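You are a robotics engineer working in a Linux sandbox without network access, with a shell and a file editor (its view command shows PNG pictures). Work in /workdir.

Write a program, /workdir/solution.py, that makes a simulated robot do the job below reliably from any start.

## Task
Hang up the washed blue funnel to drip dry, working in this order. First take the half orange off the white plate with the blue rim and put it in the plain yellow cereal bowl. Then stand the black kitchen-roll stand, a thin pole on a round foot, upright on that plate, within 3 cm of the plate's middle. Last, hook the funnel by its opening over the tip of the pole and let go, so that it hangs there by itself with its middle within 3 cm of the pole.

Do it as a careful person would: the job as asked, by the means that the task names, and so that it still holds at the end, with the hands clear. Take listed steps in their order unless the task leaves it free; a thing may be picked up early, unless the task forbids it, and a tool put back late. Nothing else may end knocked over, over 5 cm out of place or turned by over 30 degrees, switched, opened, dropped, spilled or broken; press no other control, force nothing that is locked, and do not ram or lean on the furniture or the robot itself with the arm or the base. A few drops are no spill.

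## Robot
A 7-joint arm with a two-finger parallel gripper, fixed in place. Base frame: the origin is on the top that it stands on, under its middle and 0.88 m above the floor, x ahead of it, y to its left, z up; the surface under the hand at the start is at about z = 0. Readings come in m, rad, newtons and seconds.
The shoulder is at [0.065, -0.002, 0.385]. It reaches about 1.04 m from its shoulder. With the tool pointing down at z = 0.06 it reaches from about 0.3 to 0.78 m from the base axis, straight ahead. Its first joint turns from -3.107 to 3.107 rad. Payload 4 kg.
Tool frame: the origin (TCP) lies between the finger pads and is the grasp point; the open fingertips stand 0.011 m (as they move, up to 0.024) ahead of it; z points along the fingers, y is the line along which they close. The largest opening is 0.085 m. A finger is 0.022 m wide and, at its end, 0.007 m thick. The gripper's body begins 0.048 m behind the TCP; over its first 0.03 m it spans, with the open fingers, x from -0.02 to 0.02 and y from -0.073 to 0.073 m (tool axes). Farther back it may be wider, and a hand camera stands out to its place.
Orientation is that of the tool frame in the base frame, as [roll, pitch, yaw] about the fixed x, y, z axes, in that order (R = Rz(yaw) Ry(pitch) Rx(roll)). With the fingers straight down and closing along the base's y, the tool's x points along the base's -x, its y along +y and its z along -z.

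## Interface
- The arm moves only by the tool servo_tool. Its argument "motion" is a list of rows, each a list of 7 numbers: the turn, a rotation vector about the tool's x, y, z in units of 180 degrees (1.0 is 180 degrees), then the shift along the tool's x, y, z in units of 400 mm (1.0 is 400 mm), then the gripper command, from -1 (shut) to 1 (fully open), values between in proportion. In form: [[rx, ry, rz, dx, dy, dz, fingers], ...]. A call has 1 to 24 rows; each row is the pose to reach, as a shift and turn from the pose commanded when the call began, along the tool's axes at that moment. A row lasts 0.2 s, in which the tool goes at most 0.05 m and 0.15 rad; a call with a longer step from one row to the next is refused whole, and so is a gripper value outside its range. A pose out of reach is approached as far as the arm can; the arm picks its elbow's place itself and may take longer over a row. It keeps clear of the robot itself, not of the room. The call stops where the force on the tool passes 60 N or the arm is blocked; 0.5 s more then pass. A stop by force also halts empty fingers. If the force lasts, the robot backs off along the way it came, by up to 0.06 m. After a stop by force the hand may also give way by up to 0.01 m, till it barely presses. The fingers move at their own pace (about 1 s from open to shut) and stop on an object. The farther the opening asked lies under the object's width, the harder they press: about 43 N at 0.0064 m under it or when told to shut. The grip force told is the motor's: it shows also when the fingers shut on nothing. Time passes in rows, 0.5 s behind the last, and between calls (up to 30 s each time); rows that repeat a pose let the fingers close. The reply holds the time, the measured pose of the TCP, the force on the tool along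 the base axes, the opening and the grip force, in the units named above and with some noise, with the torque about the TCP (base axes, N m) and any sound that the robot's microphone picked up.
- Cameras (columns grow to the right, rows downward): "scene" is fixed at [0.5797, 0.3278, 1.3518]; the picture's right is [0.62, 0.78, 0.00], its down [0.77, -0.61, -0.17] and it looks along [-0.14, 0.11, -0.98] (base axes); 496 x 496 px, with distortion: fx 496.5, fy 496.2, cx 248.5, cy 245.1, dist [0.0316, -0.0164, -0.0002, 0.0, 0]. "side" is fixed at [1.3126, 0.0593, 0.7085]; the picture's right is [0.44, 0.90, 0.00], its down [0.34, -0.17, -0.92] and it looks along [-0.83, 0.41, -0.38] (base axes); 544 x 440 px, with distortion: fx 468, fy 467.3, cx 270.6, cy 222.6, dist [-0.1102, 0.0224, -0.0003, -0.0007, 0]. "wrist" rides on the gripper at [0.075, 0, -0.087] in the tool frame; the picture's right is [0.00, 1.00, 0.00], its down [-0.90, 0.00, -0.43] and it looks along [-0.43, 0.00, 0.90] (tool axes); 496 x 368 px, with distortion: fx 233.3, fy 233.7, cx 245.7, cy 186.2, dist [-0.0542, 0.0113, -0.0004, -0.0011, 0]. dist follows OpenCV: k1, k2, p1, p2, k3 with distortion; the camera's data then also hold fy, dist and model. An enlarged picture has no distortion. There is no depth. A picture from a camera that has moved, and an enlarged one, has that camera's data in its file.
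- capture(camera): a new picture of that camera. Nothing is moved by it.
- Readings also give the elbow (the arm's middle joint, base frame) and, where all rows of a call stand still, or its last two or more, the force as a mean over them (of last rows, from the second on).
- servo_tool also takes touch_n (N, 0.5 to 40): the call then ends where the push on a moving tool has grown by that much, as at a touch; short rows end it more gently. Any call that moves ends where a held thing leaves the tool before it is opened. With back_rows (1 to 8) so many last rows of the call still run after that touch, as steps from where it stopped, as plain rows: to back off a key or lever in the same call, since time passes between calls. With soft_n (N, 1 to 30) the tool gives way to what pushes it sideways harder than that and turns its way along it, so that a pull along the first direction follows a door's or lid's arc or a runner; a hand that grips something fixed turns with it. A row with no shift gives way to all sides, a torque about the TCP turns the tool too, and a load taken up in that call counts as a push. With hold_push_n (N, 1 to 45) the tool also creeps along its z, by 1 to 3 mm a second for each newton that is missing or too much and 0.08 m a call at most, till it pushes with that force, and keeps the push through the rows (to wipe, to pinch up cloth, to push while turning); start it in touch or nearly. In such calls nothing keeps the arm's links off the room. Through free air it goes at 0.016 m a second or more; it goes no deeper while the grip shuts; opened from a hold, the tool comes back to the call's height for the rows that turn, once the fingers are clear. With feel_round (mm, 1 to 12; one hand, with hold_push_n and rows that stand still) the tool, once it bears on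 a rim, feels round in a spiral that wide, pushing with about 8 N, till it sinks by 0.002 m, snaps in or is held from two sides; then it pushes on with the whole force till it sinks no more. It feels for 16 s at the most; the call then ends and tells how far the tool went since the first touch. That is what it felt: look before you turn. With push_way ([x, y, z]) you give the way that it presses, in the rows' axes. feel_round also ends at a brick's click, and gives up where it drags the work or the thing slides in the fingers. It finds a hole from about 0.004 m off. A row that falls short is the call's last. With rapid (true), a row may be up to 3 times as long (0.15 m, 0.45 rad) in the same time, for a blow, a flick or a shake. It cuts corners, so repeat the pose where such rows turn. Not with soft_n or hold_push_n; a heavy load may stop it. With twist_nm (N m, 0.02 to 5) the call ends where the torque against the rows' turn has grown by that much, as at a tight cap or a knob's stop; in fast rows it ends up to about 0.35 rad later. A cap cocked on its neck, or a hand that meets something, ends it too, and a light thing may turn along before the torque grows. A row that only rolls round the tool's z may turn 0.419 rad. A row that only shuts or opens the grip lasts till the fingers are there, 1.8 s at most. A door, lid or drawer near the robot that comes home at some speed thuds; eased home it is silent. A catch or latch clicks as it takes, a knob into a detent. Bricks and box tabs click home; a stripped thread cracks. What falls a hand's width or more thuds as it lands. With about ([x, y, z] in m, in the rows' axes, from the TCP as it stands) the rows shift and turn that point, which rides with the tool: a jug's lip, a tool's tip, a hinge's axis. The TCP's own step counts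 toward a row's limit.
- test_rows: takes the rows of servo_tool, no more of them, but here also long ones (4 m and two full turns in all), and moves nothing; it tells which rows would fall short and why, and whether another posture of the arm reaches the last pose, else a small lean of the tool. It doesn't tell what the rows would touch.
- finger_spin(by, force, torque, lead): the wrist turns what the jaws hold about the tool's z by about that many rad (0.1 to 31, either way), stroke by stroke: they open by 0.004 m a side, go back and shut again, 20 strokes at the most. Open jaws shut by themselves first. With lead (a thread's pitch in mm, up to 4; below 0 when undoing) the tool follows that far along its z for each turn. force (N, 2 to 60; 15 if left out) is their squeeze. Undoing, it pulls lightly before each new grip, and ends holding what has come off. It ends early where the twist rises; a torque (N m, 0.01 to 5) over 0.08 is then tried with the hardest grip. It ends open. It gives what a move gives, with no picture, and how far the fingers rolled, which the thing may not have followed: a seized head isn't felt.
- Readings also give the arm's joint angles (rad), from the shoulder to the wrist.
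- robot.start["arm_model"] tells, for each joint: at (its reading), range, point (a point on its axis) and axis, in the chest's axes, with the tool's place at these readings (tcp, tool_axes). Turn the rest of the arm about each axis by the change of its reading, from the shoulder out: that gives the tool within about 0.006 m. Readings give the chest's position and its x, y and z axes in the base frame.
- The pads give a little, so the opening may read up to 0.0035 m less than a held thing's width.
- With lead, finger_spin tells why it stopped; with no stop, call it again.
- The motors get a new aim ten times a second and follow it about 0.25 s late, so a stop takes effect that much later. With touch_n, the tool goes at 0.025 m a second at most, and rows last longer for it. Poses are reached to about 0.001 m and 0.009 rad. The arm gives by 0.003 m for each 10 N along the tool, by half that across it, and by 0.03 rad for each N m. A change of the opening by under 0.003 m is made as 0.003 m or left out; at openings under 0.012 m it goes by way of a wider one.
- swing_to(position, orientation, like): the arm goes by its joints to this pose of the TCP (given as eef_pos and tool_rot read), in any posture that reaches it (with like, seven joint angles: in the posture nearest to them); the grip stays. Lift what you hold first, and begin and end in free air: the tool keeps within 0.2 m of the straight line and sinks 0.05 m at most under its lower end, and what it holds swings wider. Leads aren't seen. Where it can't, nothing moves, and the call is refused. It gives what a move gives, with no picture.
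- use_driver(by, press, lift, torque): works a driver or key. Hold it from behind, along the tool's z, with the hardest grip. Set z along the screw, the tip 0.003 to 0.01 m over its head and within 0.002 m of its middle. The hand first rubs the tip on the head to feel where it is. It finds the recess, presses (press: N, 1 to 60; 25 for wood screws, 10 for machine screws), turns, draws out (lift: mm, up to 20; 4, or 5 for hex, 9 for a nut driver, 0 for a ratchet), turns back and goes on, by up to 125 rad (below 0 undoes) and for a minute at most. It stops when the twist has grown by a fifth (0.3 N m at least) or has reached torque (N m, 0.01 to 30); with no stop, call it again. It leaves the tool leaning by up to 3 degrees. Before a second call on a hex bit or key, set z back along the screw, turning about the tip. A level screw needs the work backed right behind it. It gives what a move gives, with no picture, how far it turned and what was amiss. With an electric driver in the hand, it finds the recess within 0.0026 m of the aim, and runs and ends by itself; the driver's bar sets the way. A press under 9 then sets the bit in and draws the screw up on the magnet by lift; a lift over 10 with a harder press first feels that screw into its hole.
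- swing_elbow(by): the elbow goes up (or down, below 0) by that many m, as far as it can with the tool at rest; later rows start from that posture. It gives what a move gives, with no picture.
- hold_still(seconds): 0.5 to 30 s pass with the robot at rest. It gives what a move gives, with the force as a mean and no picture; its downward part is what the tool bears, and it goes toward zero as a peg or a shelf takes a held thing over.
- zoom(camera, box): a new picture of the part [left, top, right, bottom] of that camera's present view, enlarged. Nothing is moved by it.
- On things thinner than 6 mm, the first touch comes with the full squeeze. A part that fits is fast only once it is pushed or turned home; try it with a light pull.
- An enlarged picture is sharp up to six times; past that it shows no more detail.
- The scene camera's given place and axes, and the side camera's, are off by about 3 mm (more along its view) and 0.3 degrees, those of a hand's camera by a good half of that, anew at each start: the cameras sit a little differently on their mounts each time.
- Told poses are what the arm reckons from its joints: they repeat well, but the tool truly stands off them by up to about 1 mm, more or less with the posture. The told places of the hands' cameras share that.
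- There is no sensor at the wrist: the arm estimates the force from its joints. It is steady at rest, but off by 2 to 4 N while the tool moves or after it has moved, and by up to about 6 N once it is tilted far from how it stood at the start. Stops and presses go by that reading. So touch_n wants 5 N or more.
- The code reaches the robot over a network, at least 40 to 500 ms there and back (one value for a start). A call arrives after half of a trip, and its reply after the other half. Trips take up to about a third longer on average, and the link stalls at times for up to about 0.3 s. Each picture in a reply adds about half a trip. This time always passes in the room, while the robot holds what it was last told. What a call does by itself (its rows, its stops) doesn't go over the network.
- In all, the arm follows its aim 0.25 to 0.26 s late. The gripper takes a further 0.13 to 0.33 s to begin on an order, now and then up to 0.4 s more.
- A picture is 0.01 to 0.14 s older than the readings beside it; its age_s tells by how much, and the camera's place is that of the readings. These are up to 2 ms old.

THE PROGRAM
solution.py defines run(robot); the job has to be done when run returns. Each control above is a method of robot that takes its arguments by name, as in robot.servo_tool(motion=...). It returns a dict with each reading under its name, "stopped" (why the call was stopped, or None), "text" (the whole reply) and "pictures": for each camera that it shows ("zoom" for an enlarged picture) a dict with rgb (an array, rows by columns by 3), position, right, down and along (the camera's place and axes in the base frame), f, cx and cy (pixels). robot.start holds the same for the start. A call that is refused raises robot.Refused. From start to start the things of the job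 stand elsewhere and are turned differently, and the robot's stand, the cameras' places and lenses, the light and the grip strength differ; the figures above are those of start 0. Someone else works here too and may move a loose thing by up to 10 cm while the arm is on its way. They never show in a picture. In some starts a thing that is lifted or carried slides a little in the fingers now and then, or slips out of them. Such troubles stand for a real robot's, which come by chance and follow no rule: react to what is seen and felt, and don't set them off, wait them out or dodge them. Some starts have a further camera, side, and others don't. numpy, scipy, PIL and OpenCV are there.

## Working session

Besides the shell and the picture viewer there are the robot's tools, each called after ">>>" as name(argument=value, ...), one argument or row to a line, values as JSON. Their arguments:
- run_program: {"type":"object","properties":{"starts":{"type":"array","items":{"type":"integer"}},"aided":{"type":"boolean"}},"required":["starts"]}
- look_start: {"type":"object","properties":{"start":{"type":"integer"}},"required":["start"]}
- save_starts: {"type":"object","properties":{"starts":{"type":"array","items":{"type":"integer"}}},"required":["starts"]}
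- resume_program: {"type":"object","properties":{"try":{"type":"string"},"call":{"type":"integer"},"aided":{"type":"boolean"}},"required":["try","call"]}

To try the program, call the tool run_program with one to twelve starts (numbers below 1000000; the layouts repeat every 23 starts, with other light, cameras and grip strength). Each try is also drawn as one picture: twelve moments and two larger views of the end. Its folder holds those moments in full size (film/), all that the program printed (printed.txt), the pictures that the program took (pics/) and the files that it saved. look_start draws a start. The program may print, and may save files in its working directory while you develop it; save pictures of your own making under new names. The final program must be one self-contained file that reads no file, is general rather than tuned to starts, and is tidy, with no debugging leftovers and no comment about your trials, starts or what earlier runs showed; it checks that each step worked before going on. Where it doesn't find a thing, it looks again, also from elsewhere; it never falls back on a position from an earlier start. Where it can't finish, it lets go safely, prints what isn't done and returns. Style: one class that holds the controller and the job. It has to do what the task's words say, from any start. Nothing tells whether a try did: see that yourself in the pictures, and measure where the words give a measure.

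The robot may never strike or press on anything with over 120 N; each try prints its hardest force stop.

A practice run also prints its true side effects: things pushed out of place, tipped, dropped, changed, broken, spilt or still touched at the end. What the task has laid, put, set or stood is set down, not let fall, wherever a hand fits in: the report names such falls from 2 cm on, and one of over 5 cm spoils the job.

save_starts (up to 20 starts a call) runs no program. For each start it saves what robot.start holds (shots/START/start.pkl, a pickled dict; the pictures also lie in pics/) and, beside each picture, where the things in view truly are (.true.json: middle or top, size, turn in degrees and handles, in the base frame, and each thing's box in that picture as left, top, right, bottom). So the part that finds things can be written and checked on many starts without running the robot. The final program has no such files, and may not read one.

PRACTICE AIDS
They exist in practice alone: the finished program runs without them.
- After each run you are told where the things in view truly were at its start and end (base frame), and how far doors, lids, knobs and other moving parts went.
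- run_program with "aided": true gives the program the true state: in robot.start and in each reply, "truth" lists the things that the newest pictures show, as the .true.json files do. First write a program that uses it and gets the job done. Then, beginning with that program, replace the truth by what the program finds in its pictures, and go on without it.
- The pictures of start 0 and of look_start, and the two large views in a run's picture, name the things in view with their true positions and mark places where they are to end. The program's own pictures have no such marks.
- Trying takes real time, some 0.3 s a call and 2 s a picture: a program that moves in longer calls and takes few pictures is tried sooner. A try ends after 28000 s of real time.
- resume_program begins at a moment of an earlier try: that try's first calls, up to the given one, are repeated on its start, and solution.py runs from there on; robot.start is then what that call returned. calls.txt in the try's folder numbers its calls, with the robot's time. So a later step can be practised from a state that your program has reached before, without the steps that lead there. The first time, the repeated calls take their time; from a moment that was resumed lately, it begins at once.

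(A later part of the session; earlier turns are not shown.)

>>> run_program(
  starts=[46,47,48,49,50,51,52,53,54,55,56,57],
  aided=true,
)

```text
start 46: the program ran to its end; ended at 168 s after 130 calls; force stops 0; side effects: orange half was dropped, not set down; orange half was let fall 7 cm into its place; picture: runs/018_start46/film.png
truly, at the start (base frame, m): orange half middle [0.219, 0.191, 0.025], turned -135.0 degrees; bowl middle [0.741, 0.704, 0.031], turned -26.0 degrees; roll stand middle [0.37, 0.416, 0.15], turned 2.0 degrees; side plate middle [0.219, 0.191, 0.008], turned -135.0 degrees; funnel middle [0.559, 0.502, 0.063], turned -135.0 degrees; kettle lid middle [0.537, -0.116, 0.215], turned to -0.0 degrees (shut 0.0, open 82.0)
truly, at the end (base frame, m): orange half middle [0.743, 0.707, 0.026], turned -153.0 degrees; bowl middle [0.742, 0.706, 0.031], turned -26.0 degrees; roll stand middle [0.22, 0.191, 0.159], turned -1.0 degrees; side plate middle [0.219, 0.191, 0.008], turned -135.0 degrees; funnel middle [0.212, 0.198, 0.306], turned 132.0 degrees
truly, parts that move: kettle lid turns from 0 (shut) to 82 (open) degrees: -0 at the start, -0 to -0 on the way, -0 at the end; moka pot lid turns from 0 (shut) to 105 (open) degrees: -0 at the start, -0 to -0 on the way, -0 at the end; kitchen scale tare button slides from 0 (shut) to 2 (open) mm: -0 at the start, -0 to -0 on the way, -0 at the end; microwave power dial turns from 0 (shut) to 270 (open) degrees: 270 at the start, 270 to 270 on the way, 270 at the end; microwave timer dial turns from 0 (shut) to 300 (open) degrees: -0 at the start, -0 to -0 on the way, -0 at the end
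Setback: the orange has slipped out of the fingers.
Setback: the funnel has slid in the fingers.
The half orange fell into the bowl; it was not set down.
Done.

start 47: the program ran to its end; ended at 241 s after 151 calls; force stops 0; side effects: none; picture: runs/018_start47/film.png
truly, at the start (base frame, m): orange half middle [0.219, 0.191, 0.025], turned -135.0 degrees; bowl middle [0.648, 0.733, 0.031], turned 60.0 degrees; roll stand middle [0.356, 0.343, 0.15], turned -114.0 degrees; side plate middle [0.219, 0.191, 0.008], turned -135.0 degrees; funnel middle [0.559, 0.502, 0.063], turned -135.0 degrees
truly, at the end (base frame, m): orange half middle [0.648, 0.734, 0.026], turned -148.0 degrees; bowl middle [0.648, 0.733, 0.031], turned 60.0 degrees; roll stand middle [0.219, 0.191, 0.158], turned -119.0 degrees; side plate middle [0.219, 0.191, 0.008], turned -135.0 degrees; funnel middle [0.211, 0.197, 0.306], turned 144.0 degrees
truly, parts that move: moka pot lid turns from 0 (shut) to 105 (open) degrees: -0 at the start, -0 to -0 on the way, -0 at the end; kitchen scale tare button slides from 0 (shut) to 2 (open) mm: -0 at the start, -0 to -0 on the way, -0 at the end; kettle lid turns from 0 (shut) to 82 (open) degrees: -0 at the start, -0 to -0 on the way, -0 at the end; microwave power dial turns from 0 (shut) to 270 (open) degrees: 270 at the start, 270 to 270 on the way, 270 at the end; microwave timer dial turns from 0 (shut) to 300 (open) degrees: -0 at the start, -0 to -0 on the way, -0 at the end
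Setback: the stand has slid in the fingers.
Setback: the stand has slid in the fingers.
Done.

start 48: the program ran to its end; ended at 146 s after 113 calls; force stops 0; side effects: none; picture: runs/018_start48/film.png
truly, at the start (base frame, m): orange half middle [0.29, -0.02, 0.025], turned 180.0 degrees; bowl middle [1.034, -0.021, 0.031], turned 179.0 degrees; roll stand middle [0.508, 0.056, 0.15], turned 29.0 degrees; side plate middle [0.29, -0.02, 0.008], turned 180.0 degrees; funnel middle [0.75, -0.04, 0.063], turned 180.0 degrees
truly, at the end (base frame, m): orange half middle [1.019, -0.018, 0.023], turned 9.0 degrees; bowl middle [1.034, -0.021, 0.031], turned 179.0 degrees; roll stand middle [0.29, -0.02, 0.159], turned 17.0 degrees; side plate middle [0.29, -0.02, 0.008], turned 180.0 degrees; funnel middle [0.29, -0.01, 0.306], turned 90.0 degrees
truly, parts that move: moka pot lid turns from 0 (shut) to 105 (open) degrees: -0 at the start, -0 to -0 on the way, -0 at the end; kettle lid turns from 0 (shut) to 82 (open) degrees: -0 at the start, -0 to -0 on the way, -0 at the end; kitchen scale tare button slides from 0 (shut) to 2 (open) mm: -0 at the start, -0 to -0 on the way, -0 at the end; microwave power dial turns from 0 (shut) to 270 (open) degrees: 270 at the start, 270 to 270 on the way, 270 at the end; microwave timer dial turns from 0 (shut) to 300 (open) degrees: -0 at the start, -0 to -0 on the way, -0 at the end
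Done.

start 49: the program ran to its end; ended at 157 s after 119 calls; force stops 0; side effects: orange half was let fall 2 cm into its place; picture: runs/018_start49/film.png
truly, at the start (base frame, m): orange half middle [0.219, 0.191, 0.025], turned -135.0 degrees; bowl middle [0.634, 0.708, 0.031], turned -1.0 degrees; roll stand middle [0.378, 0.29, 0.15], turned 65.0 degrees; side plate middle [0.219, 0.191, 0.008], turned -135.0 degrees; funnel middle [0.559, 0.502, 0.063], turned -135.0 degrees
truly, at the end (base frame, m): orange half middle [0.635, 0.708, 0.026], turned -140.0 degrees; bowl middle [0.634, 0.708, 0.031], turned -1.0 degrees; roll stand middle [0.22, 0.191, 0.159], turned 73.0 degrees; side plate middle [0.219, 0.191, 0.008], turned -135.0 degrees; funnel middle [0.212, 0.199, 0.306], turned 130.0 degrees
truly, parts that move: moka pot lid turns from 0 (shut) to 105 (open) degrees: -0 at the start, -0 to -0 on the way, -0 at the end; kitchen scale tare button slides from 0 (shut) to 2 (open) mm: -0 at the start, -0 to -0 on the way, -0 at the end; kettle lid turns from 0 (shut) to 82 (open) degrees: -0 at the start, -0 to -0 on the way, -0 at the end; microwave power dial turns from 0 (shut) to 270 (open) degrees: 270 at the start, 270 to 270 on the way, 270 at the end; microwave timer dial turns from 0 (shut) to 300 (open) degrees: -0 at the start, -0 to -0 on the way, -0 at the end
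Setback: the orange has slipped out of the fingers.
Done.

start 50: the program ran to its end; ended at 184 s after 107 calls; force stops 0; side effects: none; picture: runs/018_start50/film.png
truly, at the start (base frame, m): orange half middle [0.219, 0.191, 0.025], turned -135.0 degrees; bowl middle [0.687, 0.733, 0.031], turned 0.0 degrees; roll stand middle [0.445, 0.364, 0.15], turned 52.0 degrees; side plate middle [0.219, 0.191, 0.008], turned -135.0 degrees; funnel middle [0.559, 0.502, 0.063], turned -135.0 degrees
truly, at the end (base frame, m): orange half middle [0.688, 0.733, 0.026], turned -134.0 degrees; bowl middle [0.687, 0.733, 0.031], turned 0.0 degrees; roll stand middle [0.219, 0.191, 0.158], turned 60.0 degrees; side plate middle [0.219, 0.191, 0.008], turned -135.0 degrees; funnel middle [0.212, 0.197, 0.306], turned 137.0 degrees
truly, parts that move: moka pot lid turns from 0 (shut) to 105 (open) degrees: -0 at the start, -0 to -0 on the way, -0 at the end; kettle lid turns from 0 (shut) to 82 (open) degrees: -0 at the start, -0 to -0 on the way, -0 at the end; kitchen scale tare button slides from 0 (shut) to 2 (open) mm: -0 at the start, -0 to -0 on the way, -0 at the end; microwave power dial turns from 0 (shut) to 270 (open) degrees: 270 at the start, 270 to 270 on the way, 270 at the end; microwave timer dial turns from 0 (shut) to 300 (open) degrees: -0 at the start, -0 to -0 on the way, -0 at the end
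Done.

start 51: the program ran to its end; ended at 147 s after 112 calls; force stops 0; side effects: none; picture: runs/018_start51/film.png
truly, at the start (base frame, m): orange half middle [0.219, 0.191, 0.025], turned -135.0 degrees; bowl middle [0.744, 0.683, 0.031], turned 177.0 degrees; roll stand middle [0.384, 0.441, 0.15], turned 134.0 degrees; side plate middle [0.219, 0.191, 0.008], turned -135.0 degrees; funnel middle [0.559, 0.502, 0.063], turned -135.0 degrees
truly, at the end (base frame, m): orange half middle [0.745, 0.684, 0.026], turned -146.0 degrees; bowl middle [0.744, 0.683, 0.031], turned 177.0 degrees; roll stand middle [0.22, 0.191, 0.159], turned 130.0 degrees; side plate middle [0.219, 0.191, 0.008], turned -135.0 degrees; funnel middle [0.211, 0.197, 0.307], turned 142.0 degrees
truly, parts that move: moka pot lid turns from 0 (shut) to 105 (open) degrees: -0 at the start, -0 to -0 on the way, -0 at the end; kettle lid turns from 0 (shut) to 82 (open) degrees: -0 at the start, -0 to -0 on the way, -0 at the end; coffee mill crank turns from 0 (shut) to 360 (open) degrees: 0 at the start, 0 to 0 on the way, 0 at the end; kitchen scale tare button slides from 0 (shut) to 2 (open) mm: -0 at the start, -0 to -0 on the way, -0 at the end; microwave timer dial turns from 0 (shut) to 300 (open) degrees: -0 at the start, -0 to -0 on the way, -0 at the end
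Done.

start 52: the program ran to its end; ended at 165 s after 111 calls; force stops 0; side effects: none; picture: runs/018_start52/film.png
truly, at the start (base frame, m): orange half middle [0.219, 0.191, 0.025], turned -135.0 degrees; bowl middle [0.742, 0.648, 0.031], turned 138.0 degrees; roll stand middle [0.352, 0.308, 0.15], turned -60.0 degrees; side plate middle [0.219, 0.191, 0.008], turned -135.0 degrees; funnel middle [0.559, 0.502, 0.063], turned -135.0 degrees
truly, at the end (base frame, m): orange half middle [0.743, 0.649, 0.026], turned -148.0 degrees; bowl middle [0.742, 0.648, 0.031], turned 138.0 degrees; roll stand middle [0.219, 0.191, 0.158], turned -58.0 degrees; side plate middle [0.219, 0.191, 0.008], turned -135.0 degrees; funnel middle [0.212, 0.198, 0.306], turned 136.0 degrees
truly, parts that move: moka pot lid turns from 0 (shut) to 105 (open) degrees: -0 at the start, -0 to -0 on the way, -0 at the end; kitchen scale tare button slides from 0 (shut) to 2 (open) mm: -0 at the start, -0 to -0 on the way, -0 at the end; kettle lid turns from 0 (shut) to 82 (open) degrees: -0 at the start, -0 to -0 on the way, -0 at the end; coffee mill crank turns from 0 (shut) to 360 (open) degrees: 0 at the start, 0 to 0 on the way, 0 at the end; microwave timer dial turns from 0 (shut) to 300 (open) degrees: -0 at the start, -0 to -0 on the way, -0 at the end; microwave power dial turns from 0 (shut) to 270 (open) degrees: 270 at the start, 270 to 270 on the way, 270 at the end
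Done.

start 53: the program ran to its end; ended at 141 s after 107 calls; force stops 0; side effects: none; picture: runs/018_start53/film.png
truly, at the start (base frame, m): orange half middle [0.219, 0.191, 0.025], turned -135.0 degrees; bowl middle [0.705, 0.728, 0.031], turned 111.0 degrees; roll stand middle [0.382, 0.377, 0.15], turned -73.0 degrees; side plate middle [0.219, 0.191, 0.008], turned -135.0 degrees; funnel middle [0.559, 0.502, 0.063], turned -135.0 degrees
truly, at the end (base frame, m): orange half middle [0.705, 0.729, 0.026], turned -141.0 degrees; bowl middle [0.705, 0.728, 0.031], turned 111.0 degrees; roll stand middle [0.22, 0.192, 0.159], turned -73.0 degrees; side plate middle [0.219, 0.191, 0.008], turned -135.0 degrees; funnel middle [0.212, 0.198, 0.306], turned 129.0 degrees
truly, parts that move: moka pot lid turns from 0 (shut) to 105 (open) degrees: -0 at the start, -0 to -0 on the way, -0 at the end; kettle lid turns from 0 (shut) to 82 (open) degrees: -0 at the start, -0 to -0 on the way, -0 at the end; kitchen scale tare button slides from 0 (shut) to 2 (open) mm: -0 at the start, -0 to -0 on the way, -0 at the end; microwave timer dial turns from 0 (shut) to 300 (open) degrees: -0 at the start, -0 to -0 on the way, -0 at the end
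Done.

start 54: the program ran to its end; ended at 144 s after 115 calls; force stops 0; side effects: none; picture: runs/018_start54/film.png
truly, at the start (base frame, m): orange half middle [0.219, 0.191, 0.025], turned -135.0 degrees; bowl middle [0.665, 0.658, 0.031], turned 59.0 degrees; roll stand middle [0.458, 0.393, 0.15], turned 120.0 degrees; side plate middle [0.219, 0.191, 0.008], turned -135.0 degrees; funnel middle [0.559, 0.502, 0.063], turned -135.0 degrees
truly, at the end (base frame, m): orange half middle [0.665, 0.658, 0.026], turned -151.0 degrees; bowl middle [0.665, 0.658, 0.031], turned 59.0 degrees; roll stand middle [0.219, 0.191, 0.158], turned 127.0 degrees; side plate middle [0.219, 0.191, 0.008], turned -135.0 degrees; funnel middle [0.212, 0.198, 0.304], turned 135.0 degrees
truly, parts that move: moka pot lid turns from 0 (shut) to 105 (open) degrees: -0 at the start, -0 to -0 on the way, -0 at the end; coffee mill crank turns from 0 (shut) to 360 (open) degrees: 0 at the start, 0 to 0 on the way, 0 at the end; kitchen scale tare button slides from 0 (shut) to 2 (open) mm: -0 at the start, -0 to -0 on the way, -0 at the end; microwave timer dial turns from 0 (shut) to 300 (open) degrees: -0 at the start, -0 to -0 on the way, -0 at the end; microwave power dial turns from 0 (shut) to 270 (open) degrees: 270 at the start, 270 to 270 on the way, 270 at the end; kettle lid turns from 0 (shut) to 82 (open) degrees: -0 at the start, -0 to -0 on the way, -0 at the end
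Done.

start 55: the program ran to its end; ended at 141 s after 116 calls; force stops 0; side effects: none; picture: runs/018_start55/film.png
truly, at the start (base frame, m): orange half middle [0.219, 0.191, 0.025], turned -135.0 degrees; bowl middle [0.668, 0.755, 0.031], turned -42.0 degrees; roll stand middle [0.363, 0.45, 0.15], turned 39.0 degrees; side plate middle [0.219, 0.191, 0.008], turned -135.0 degrees; funnel middle [0.559, 0.502, 0.063], turned -135.0 degrees
truly, at the end (base frame, m): orange half middle [0.661, 0.744, 0.023], turned 61.0 degrees; bowl middle [0.668, 0.755, 0.031], turned -42.0 degrees; roll stand middle [0.219, 0.19, 0.158], turned 33.0 degrees; side plate middle [0.219, 0.191, 0.008], turned -135.0 degrees; funnel middle [0.212, 0.198, 0.306], turned 138.0 degrees
truly, parts that move: moka pot lid turns from 0 (shut) to 105 (open) degrees: -0 at the start, -0 to -0 on the way, -0 at the end; coffee mill crank turns from 0 (shut) to 360 (open) degrees: 0 at the start, 0 to 0 on the way, 0 at the end; kitchen scale tare button slides from 0 (shut) to 2 (open) mm: -0 at the start, -0 to -0 on the way, -0 at the end; microwave timer dial turns from 0 (shut) to 300 (open) degrees: -0 at the start, -0 to -0 on the way, -0 at the end; kettle lid turns from 0 (shut) to 82 (open) degrees: -0 at the start, -0 to -0 on the way, -0 at the end
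Done.

start 56: the program ran to its end; ended at 161 s after 110 calls; force stops 0; side effects: none; picture: runs/018_start56/film.png
truly, at the start (base frame, m): orange half middle [0.219, 0.191, 0.025], turned -135.0 degrees; bowl middle [0.732, 0.654, 0.031], turned 65.0 degrees; roll stand middle [0.397, 0.372, 0.15], turned 170.0 degrees; side plate middle [0.219, 0.191, 0.008], turned -135.0 degrees; funnel middle [0.559, 0.502, 0.063], turned -135.0 degrees
truly, at the end (base frame, m): orange half middle [0.732, 0.655, 0.026], turned -149.0 degrees; bowl middle [0.732, 0.654, 0.031], turned 64.0 degrees; roll stand middle [0.219, 0.191, 0.158], turned 173.0 degrees; side plate middle [0.219, 0.191, 0.008], turned -135.0 degrees; funnel middle [0.212, 0.198, 0.306], turned 134.0 degrees
truly, parts that move: moka pot lid turns from 0 (shut) to 105 (open) degrees: -0 at the start, -0 to -0 on the way, -0 at the end; kettle lid turns from 0 (shut) to 82 (open) degrees: -0 at the start, -0 to -0 on the way, -0 at the end; coffee mill crank turns from 0 (shut) to 360 (open) degrees: 0 at the start, 0 to 0 on the way, 0 at the end; kitchen scale tare button slides from 0 (shut) to 2 (open) mm: -0 at the start, -0 to -0 on the way, -0 at the end; microwave timer dial turns from 0 (shut) to 300 (open) degrees: -0 at the start, -0 to -0 on the way, -0 at the end; microwave power dial turns from 0 (shut) to 270 (open) degrees: 270 at the start, 270 to 270 on the way, 270 at the end
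Done.

start 57: the program ran to its end; ended at 147 s after 107 calls; force stops 0; side effects: none; picture: runs/018_start57/film.png
truly, at the start (base frame, m): orange half middle [0.219, 0.191, 0.025], turned -135.0 degrees; bowl middle [0.625, 0.693, 0.031], turned -2.0 degrees; roll stand middle [0.317, 0.357, 0.15], turned 154.0 degrees; side plate middle [0.219, 0.191, 0.008], turned -135.0 degrees; funnel middle [0.559, 0.502, 0.063], turned -135.0 degrees
truly, at the end (base frame, m): orange half middle [0.625, 0.694, 0.026], turned -146.0 degrees; bowl middle [0.625, 0.693, 0.031], turned -2.0 degrees; roll stand middle [0.22, 0.191, 0.158], turned 149.0 degrees; side plate middle [0.219, 0.191, 0.008], turned -135.0 degrees; funnel middle [0.212, 0.198, 0.307], turned 140.0 degrees
truly, parts that move: moka pot lid turns from 0 (shut) to 105 (open) degrees: -0 at the start, -0 to -0 on the way, -0 at the end; kitchen scale tare button slides from 0 (shut) to 2 (open) mm: -0 at the start, -0 to -0 on the way, -0 at the end; kettle lid turns from 0 (shut) to 82 (open) degrees: -0 at the start, -0 to -0 on the way, -0 at the end
Done.
```

```bash
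cd /workdir; ls; ls runs; grep -v '  true [brsf]' runs/018_start46/trace.txt | head -80
```

```text
base.txt
build.sh
data.py
debug.txt
ed.py
inject.txt
job.py
kin.py
m2.py
m3.py
mont.py
pics
proto_aided.py
replay.py
runs
shots
solution.py
src
start0
t1.py
t10.py
t11.py
t12.py
t13.py
t14.py
t15.py
t16.py
t17.py
t2.py
t3.py
t4.py
t5.py
t6.py
t7.py
t8.py
t9.py
tmp
003_start0
004_start7
005_start7
006_start0
006_start1
006_start10
006_start12
006_start14
006_start2
006_start3
006_start4
006_start5
006_start6
006_start8
006_start9
008_start0
008_start6
009_start1
009_start10
009_start12
009_start14
009_start15
009_start18
009_start2
009_start20
009_start22
009_start4
009_start5
009_start7
010_start11
010_start13
010_start15
010_start16
010_start17
010_start2
011_start12
011_start15
011_start18
011_start19
011_start21
011_start22
011_start3
011_start4
011_start5
011_start6
011_start8
011_start9
012_start23
012_start24
012_start25
012_start27
012_start30
012_start31
012_start33
012_start35
012_start37
012_start41
012_start43
012_start45
013_start24
014_start24
015_start24
016_start24
017_start26
017_start28
017_start29
017_start32
017_start34
017_start36
017_start38
017_start39
018_start46
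018_start47
018_start48
018_start49
018_start50
018_start51
018_start52
018_start53
018_start54
018_start55
018_start56
018_start57
#0 t0.0 notice (view,plate,0.8000)  -> True ([0.2212 0.1921 0.    ],[0. 0. 1.])
#0 t0.0 notice (view,bowl,0.8000)  -> True ([0.7417 0.7057 0.    ],[0. 0. 1.])
#0 t0.0 notice (view,orange,0.8000)  -> True ([0.2209 0.1923 0.0075],[0. 0. 1.])
#0 t0.0 notice (view,funnel,0.8000)  -> True ([0.5672 0.5103 0.    ],[0. 0. 1.])
#0 t0.0 notice (view,stand,0.8000)  -> True ([0.3718 0.4168 0.    ],[0. 0. 1.])
#1 t3.0 move (([0.3695 0.0717 0.5655],z[ 0. -0. -1.])) {'pace': 0.02} -> False [0.3695, 0.0716, 0.5655] w 0.0853 F [-0.1, 0.0, -0.1]
      true orange half [0.219, 0.191, 0.025] 0
      true orange half [0.219, 0.191, 0.025] 0
#4 t10.8 notice (view,plate,0.8000)  -> True ([0.2212 0.1922 0.    ],[0. 0. 1.])
#4 t10.8 notice (view,bowl,0.8000)  -> True ([0.7417 0.7057 0.    ],[0. 0. 1.])
#4 t10.8 notice (view,orange,0.8000)  -> True ([0.2209 0.1923 0.0075],[0. 0. 1.])
#4 t10.8 notice (view,funnel,0.8000)  -> True ([0.5672 0.5103 0.    ],[0. 0. 1.])
#4 t10.8 notice (view,stand,0.8000)  -> True ([0.3718 0.4168 0.    ],[0. 0. 1.])
#4 t10.8 notice (view,plate,0.8000)  -> True ([0.2161 0.1911 0.    ],[0. 0. 1.])
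#4 t10.8 notice (view,bowl,0.8000)  -> False ([0.7417 0.7057 0.    ],[0. 0. 1.])
#4 t10.8 notice (view,orange,0.8000)  -> True ([0.2167 0.1916 0.0075],[0. 0. 1.])
#4 t10.8 notice (view,funnel,0.8000)  -> True ([0.5627 0.5102 0.    ],[0. 0. 1.])
#4 t10.8 notice (view,stand,0.8000)  -> True ([0.3679 0.416  0.    ],[0. 0. 1.])
> put_orange_in_bowl ()
 > clear_the_way ()
  #4 t10.8 parking (stand,arr)  -> [0.4979 0.296  0.    ] 
  > pick (stand)
   #5 t14.0 move (([0.3679 0.416  0.354 ],z[ 0.  0. -1.]))  -> False [0.3671, 0.4163, 0.3531] w 0.0853 F [-1.1, -1.1, 0.9]
      true orange half [0.219, 0.191, 0.025] 0
   #6 t14.0 notice (view,stand)  -> True ([0.368  0.4156 0.    ],[0. 0. 1.])
   #7 t15.2 move (([0.368  0.4156 0.334 ],z[ 0.  0. -1.]))  -> False [0.3683, 0.4148, 0.335] w 0.0853 F [-0.6, -0.6, -1.3]
   #8 t18.8 move (([0.368  0.4156 0.264 ],z[ 0.  0. -1.])) {'guarded': True} -> False [0.3678, 0.4155, 0.2631] w 0.0853 F [-1.9, -1.8, 2.0]
      true orange half [0.219, 0.191, 0.025] 0
   #9 t18.8 notice (view,stand)  -> True ([0.3685 0.4155 0.    ],[0. 0. 1.])
   #10 t21.1 fingers (0.0000)  -> None [0.3679, 0.4155, 0.2639] w 0.0218 F [-0.6, -1.7, 0.8]
      true orange half [0.219, 0.191, 0.025] 0
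   #11 t21.1 check_load ()  -> view ([ 0.0006 -0.0018  0.265 ],[-0.0043  0.0021 -1.    ]) slide 0.0000 ([ 0.3672  0.416  -0.0011],[-0.0025 -0.001   1.    ])
  > set_aside (arr)
   #11 t21.1 parking (stand,arr)  -> [0.4972 0.296  0.    ] 
   > carry ([0.4972 0.296  0.026 ],0.0500,0.0600)
    #12 t22.7 move (([0.3686 0.4158 0.291 ],z[-0. -0. -1.])) {'pace': 0.02} -> False [0.3682, 0.4157, 0.2904] w 0.0218 F [-0.9, -0.6, -3.3]
      true orange half [0.219, 0.191, 0.025] 0
    #13 t22.7 check_load ()  -> view ([ 0.0006 -0.0019  0.2649],[-0.0051  0.0012 -1.    ]) slide 0.0001 ([0.3668 0.4168 0.0255],[-0.0012 -0.003   1.    ])
    #14 t24.1 move (([0.4052 0.3824 0.2909],z[-0. -0. -1.])) {'pace': 0.02} -> False [0.4054, 0.3824, 0.2916] w 0.0218 F [-1.3, -0.1, -3.1]
      true orange half [0.219, 0.191, 0.025] 0
    #15 t24.1 check_load ()  -> view ([ 0.0004 -0.0015  0.2649],[-5.8e-03  1.0e-04 -1.0e+00]) slide 0.0003 ([0.4018 0.3837 0.0267],[ 0.0065 -0.0043  1.    ])
    #16 t25.6 move (([0.4405 0.3495 0.2909],z[-0. -0. -1.])) {'pace': 0.02} -> False [0.4405, 0.3499, 0.2903] w 0.0218 F [-2.1, 0.2, -2.6]
      true orange half [0.219, 0.191, 0.025] 0
    #17 t25.6 check_load ()  -> view ([ 0.0004 -0.0017  0.265 ],[-0.0055  0.0013 -1.    ]) slide 0.0002 ([0.4389 0.3494 0.0253],[-4.0e-04  2.7e-03  1.0e+00])
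    #18 t27.1 move (([0.4775 0.3153 0.291 ],z[-0. -0. -1.])) {'pace': 0.02} -> False [0.478, 0.3147, 0.2918] w 0.0218 F [-1.6, 0.0, -2.6]
      true orange half [0.219, 0.191, 0.025] 0
    #19 t27.1 check_load ()  -> view ([ 0.0004 -0.0018  0.2651],[-0.0054  0.0015 -1.    ]) slide 0.0002 ([0.4771 0.3144 0.0267],[-0.0028  0.003   1.    ])
    #20 t28.4 move (([0.4988 0.2954 0.2911],z[-0. -0. -1.])) {'pace': 0.02} -> False [0.4987, 0.2955, 0.2906] w 0.0218 F [-0.3, -0.4, -2.3]
      true orange half [0.219, 0.191, 0.025] 0
    #21 t28.4 check_load ()  -> view ([ 0.0003 -0.0018  0.2648],[-0.006   0.0018 -1.    ]) slide 0.0003 ([0.4973 0.2962 0.0258],[-0.0015 -0.0013  1.    ])
   > set_down ([0.4972 0.296  0.    ])
    #22 t30.6 move (([0.499  0.2957 0.2498],z[-0. -0. -1.])) {'guarded': True} -> True [0.4993, 0.2954, 0.2637] w 0.0218 F [-1.1, -0.8, -0.4]
    #23 t32.7 fingers (0.0850)  -> None [0.4984, 0.2963, 0.2636] w 0.0853 F [-0.1, -1.5, 0.6]
    #24 t34.5 move (([0.4984 0.2963 0.3536],z[-0.01 -0.   -1.  ])) {'pace': 0.02} -> False [0.4983, 0.296, 0.3537] w 0.0853 F [-1.2, -1.7, -0.8]
      true orange half [0.219, 0.191, 0.025] 0
   #25 t34.5 notice (view,stand)  -> True ([0.4981 0.2963 0.    ],[0. 0. 1.])
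  #25 t34.5 parking (funnel,arr)  -> [0.5627 0.4502 0.    ] 
 > pick (orange)
  #26 t35.9 move (([0.4983 0.296  0.42  ],z[-0.01 -0.   -1.  ]))  -> False [0.4988, 0.2955, 0.42] w 0.0853 F [-1.5, -1.4, -0.9]
  #27 t38.3 move (([0.2167 0.1916 0.42  ],z[-0.04 -0.05 -1.  ]))  -> False [0.2169, 0.1912, 0.4207] w 0.0853 F [0.2, -0.6, -0.1]
  #28 t40.6 move (([0.2167 0.1916 0.1163],z[-0.04 -0.05 -1.  ]))  -> False [0.2156, 0.1909, 0.1169] w 0.0853 F [-0.6, -0.3, -1.2]
      true orange half [0.219, 0.191, 0.025] 0
  #29 t40.6 notice (view,orange)  -> True ([0.2168 0.1911 0.0075],[0. 0. 1.])
  #30 t41.8 move (([0.2168 0.1911 0.0963],z[-0.04 -0.05 -1.  ]))  -> False [0.218, 0.1912, 0.0956] w 0.0853 F [-1.8, -0.8, 0.9]
  #31 t45.3 move (([0.2168 0.1911 0.0263],z[-0.04 -0.05 -1.  ])) {'guarded': True} -> False [0.2167, 0.1908, 0.0264] w 0.0853 F [0.7, 1.0, 1.2]
      true orange half [0.219, 0.191, 0.025] 0
  #32 t45.3 notice (view,orange)  -> True ([0.2174 0.1906 0.0075],[0. 0. 1.])
  #33 t47.2 fingers (0.0000)  -> None [0.2171, 0.1912, 0.027] w 0.0656 F [-0.7, -0.9, 4.7]
      true orange half [0.218, 0.192, 0.025] 0
  #34 t47.2 check_load ()  -> view ([-0.0004 -0.0018  0.0209],[ 0.0011  0.0032 -1.    ]) slide 0.2441 ([0.2146 0.1909 0.0062],[0.0474 0.053  0.9975])
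 > carry ([0.4414 0.4125 0.026 ],0.1000)
  #35 t48.5 move (([0.2256 0.2017 0.0469],z[ 0. -0. -1.])) {'pace': 0.02} -> False [0.2251, 0.2016, 0.0466] w 0.0656 F [-1.1, -0.7, -2.5]
      true orange half [0.226, 0.203, 0.044] 4
  #36 t48.5 check_load ()  -> view ([-0.0007 -0.0016  0.0215],[ 0.0219  0.001  -0.9998]) slide 0.0007 ([0.2235 0.2021 0.0251],[0.0117 0.0123 0.9999])
  #37 t51.2 move (([0.2968 0.2707 0.0475],z[ 0.02  0.02 -1.  ])) {'pace': 0.02} -> False [0.2967, 0.2709, 0.047] w 0.0656 F [-0.4, 0.0, -0.8]
      true orange half [0.298, 0.272, 0.044] 7
  #38 t51.2 check_load ()  -> view ([-0.0007 -0.0015  0.022 ],[-5.8e-03 -8.0e-04 -1.0e+00]) slide 0.0012 ([0.2954 0.2716 0.025 ],[-0.0195 -0.0159  0.9997])
  #39 t53.2 move (([0.3691 0.3406 0.048 ],z[-0. -0. -1.])) {'pace': 0.02} -> False [0.3688, 0.3404, 0.0485] w 0.0643 F [-1.1, -0.6, -0.7]
      true orange half [0.37, 0.342, 0.043] 6
  #40 t53.2 check_load ()  -> view ([-0.0003 -0.0013  0.025 ],[-0.0106 -0.0029 -0.9999]) slide 0.0041 ([0.3676 0.341  0.0235],[-0.0104 -0.0048  0.9999])
```

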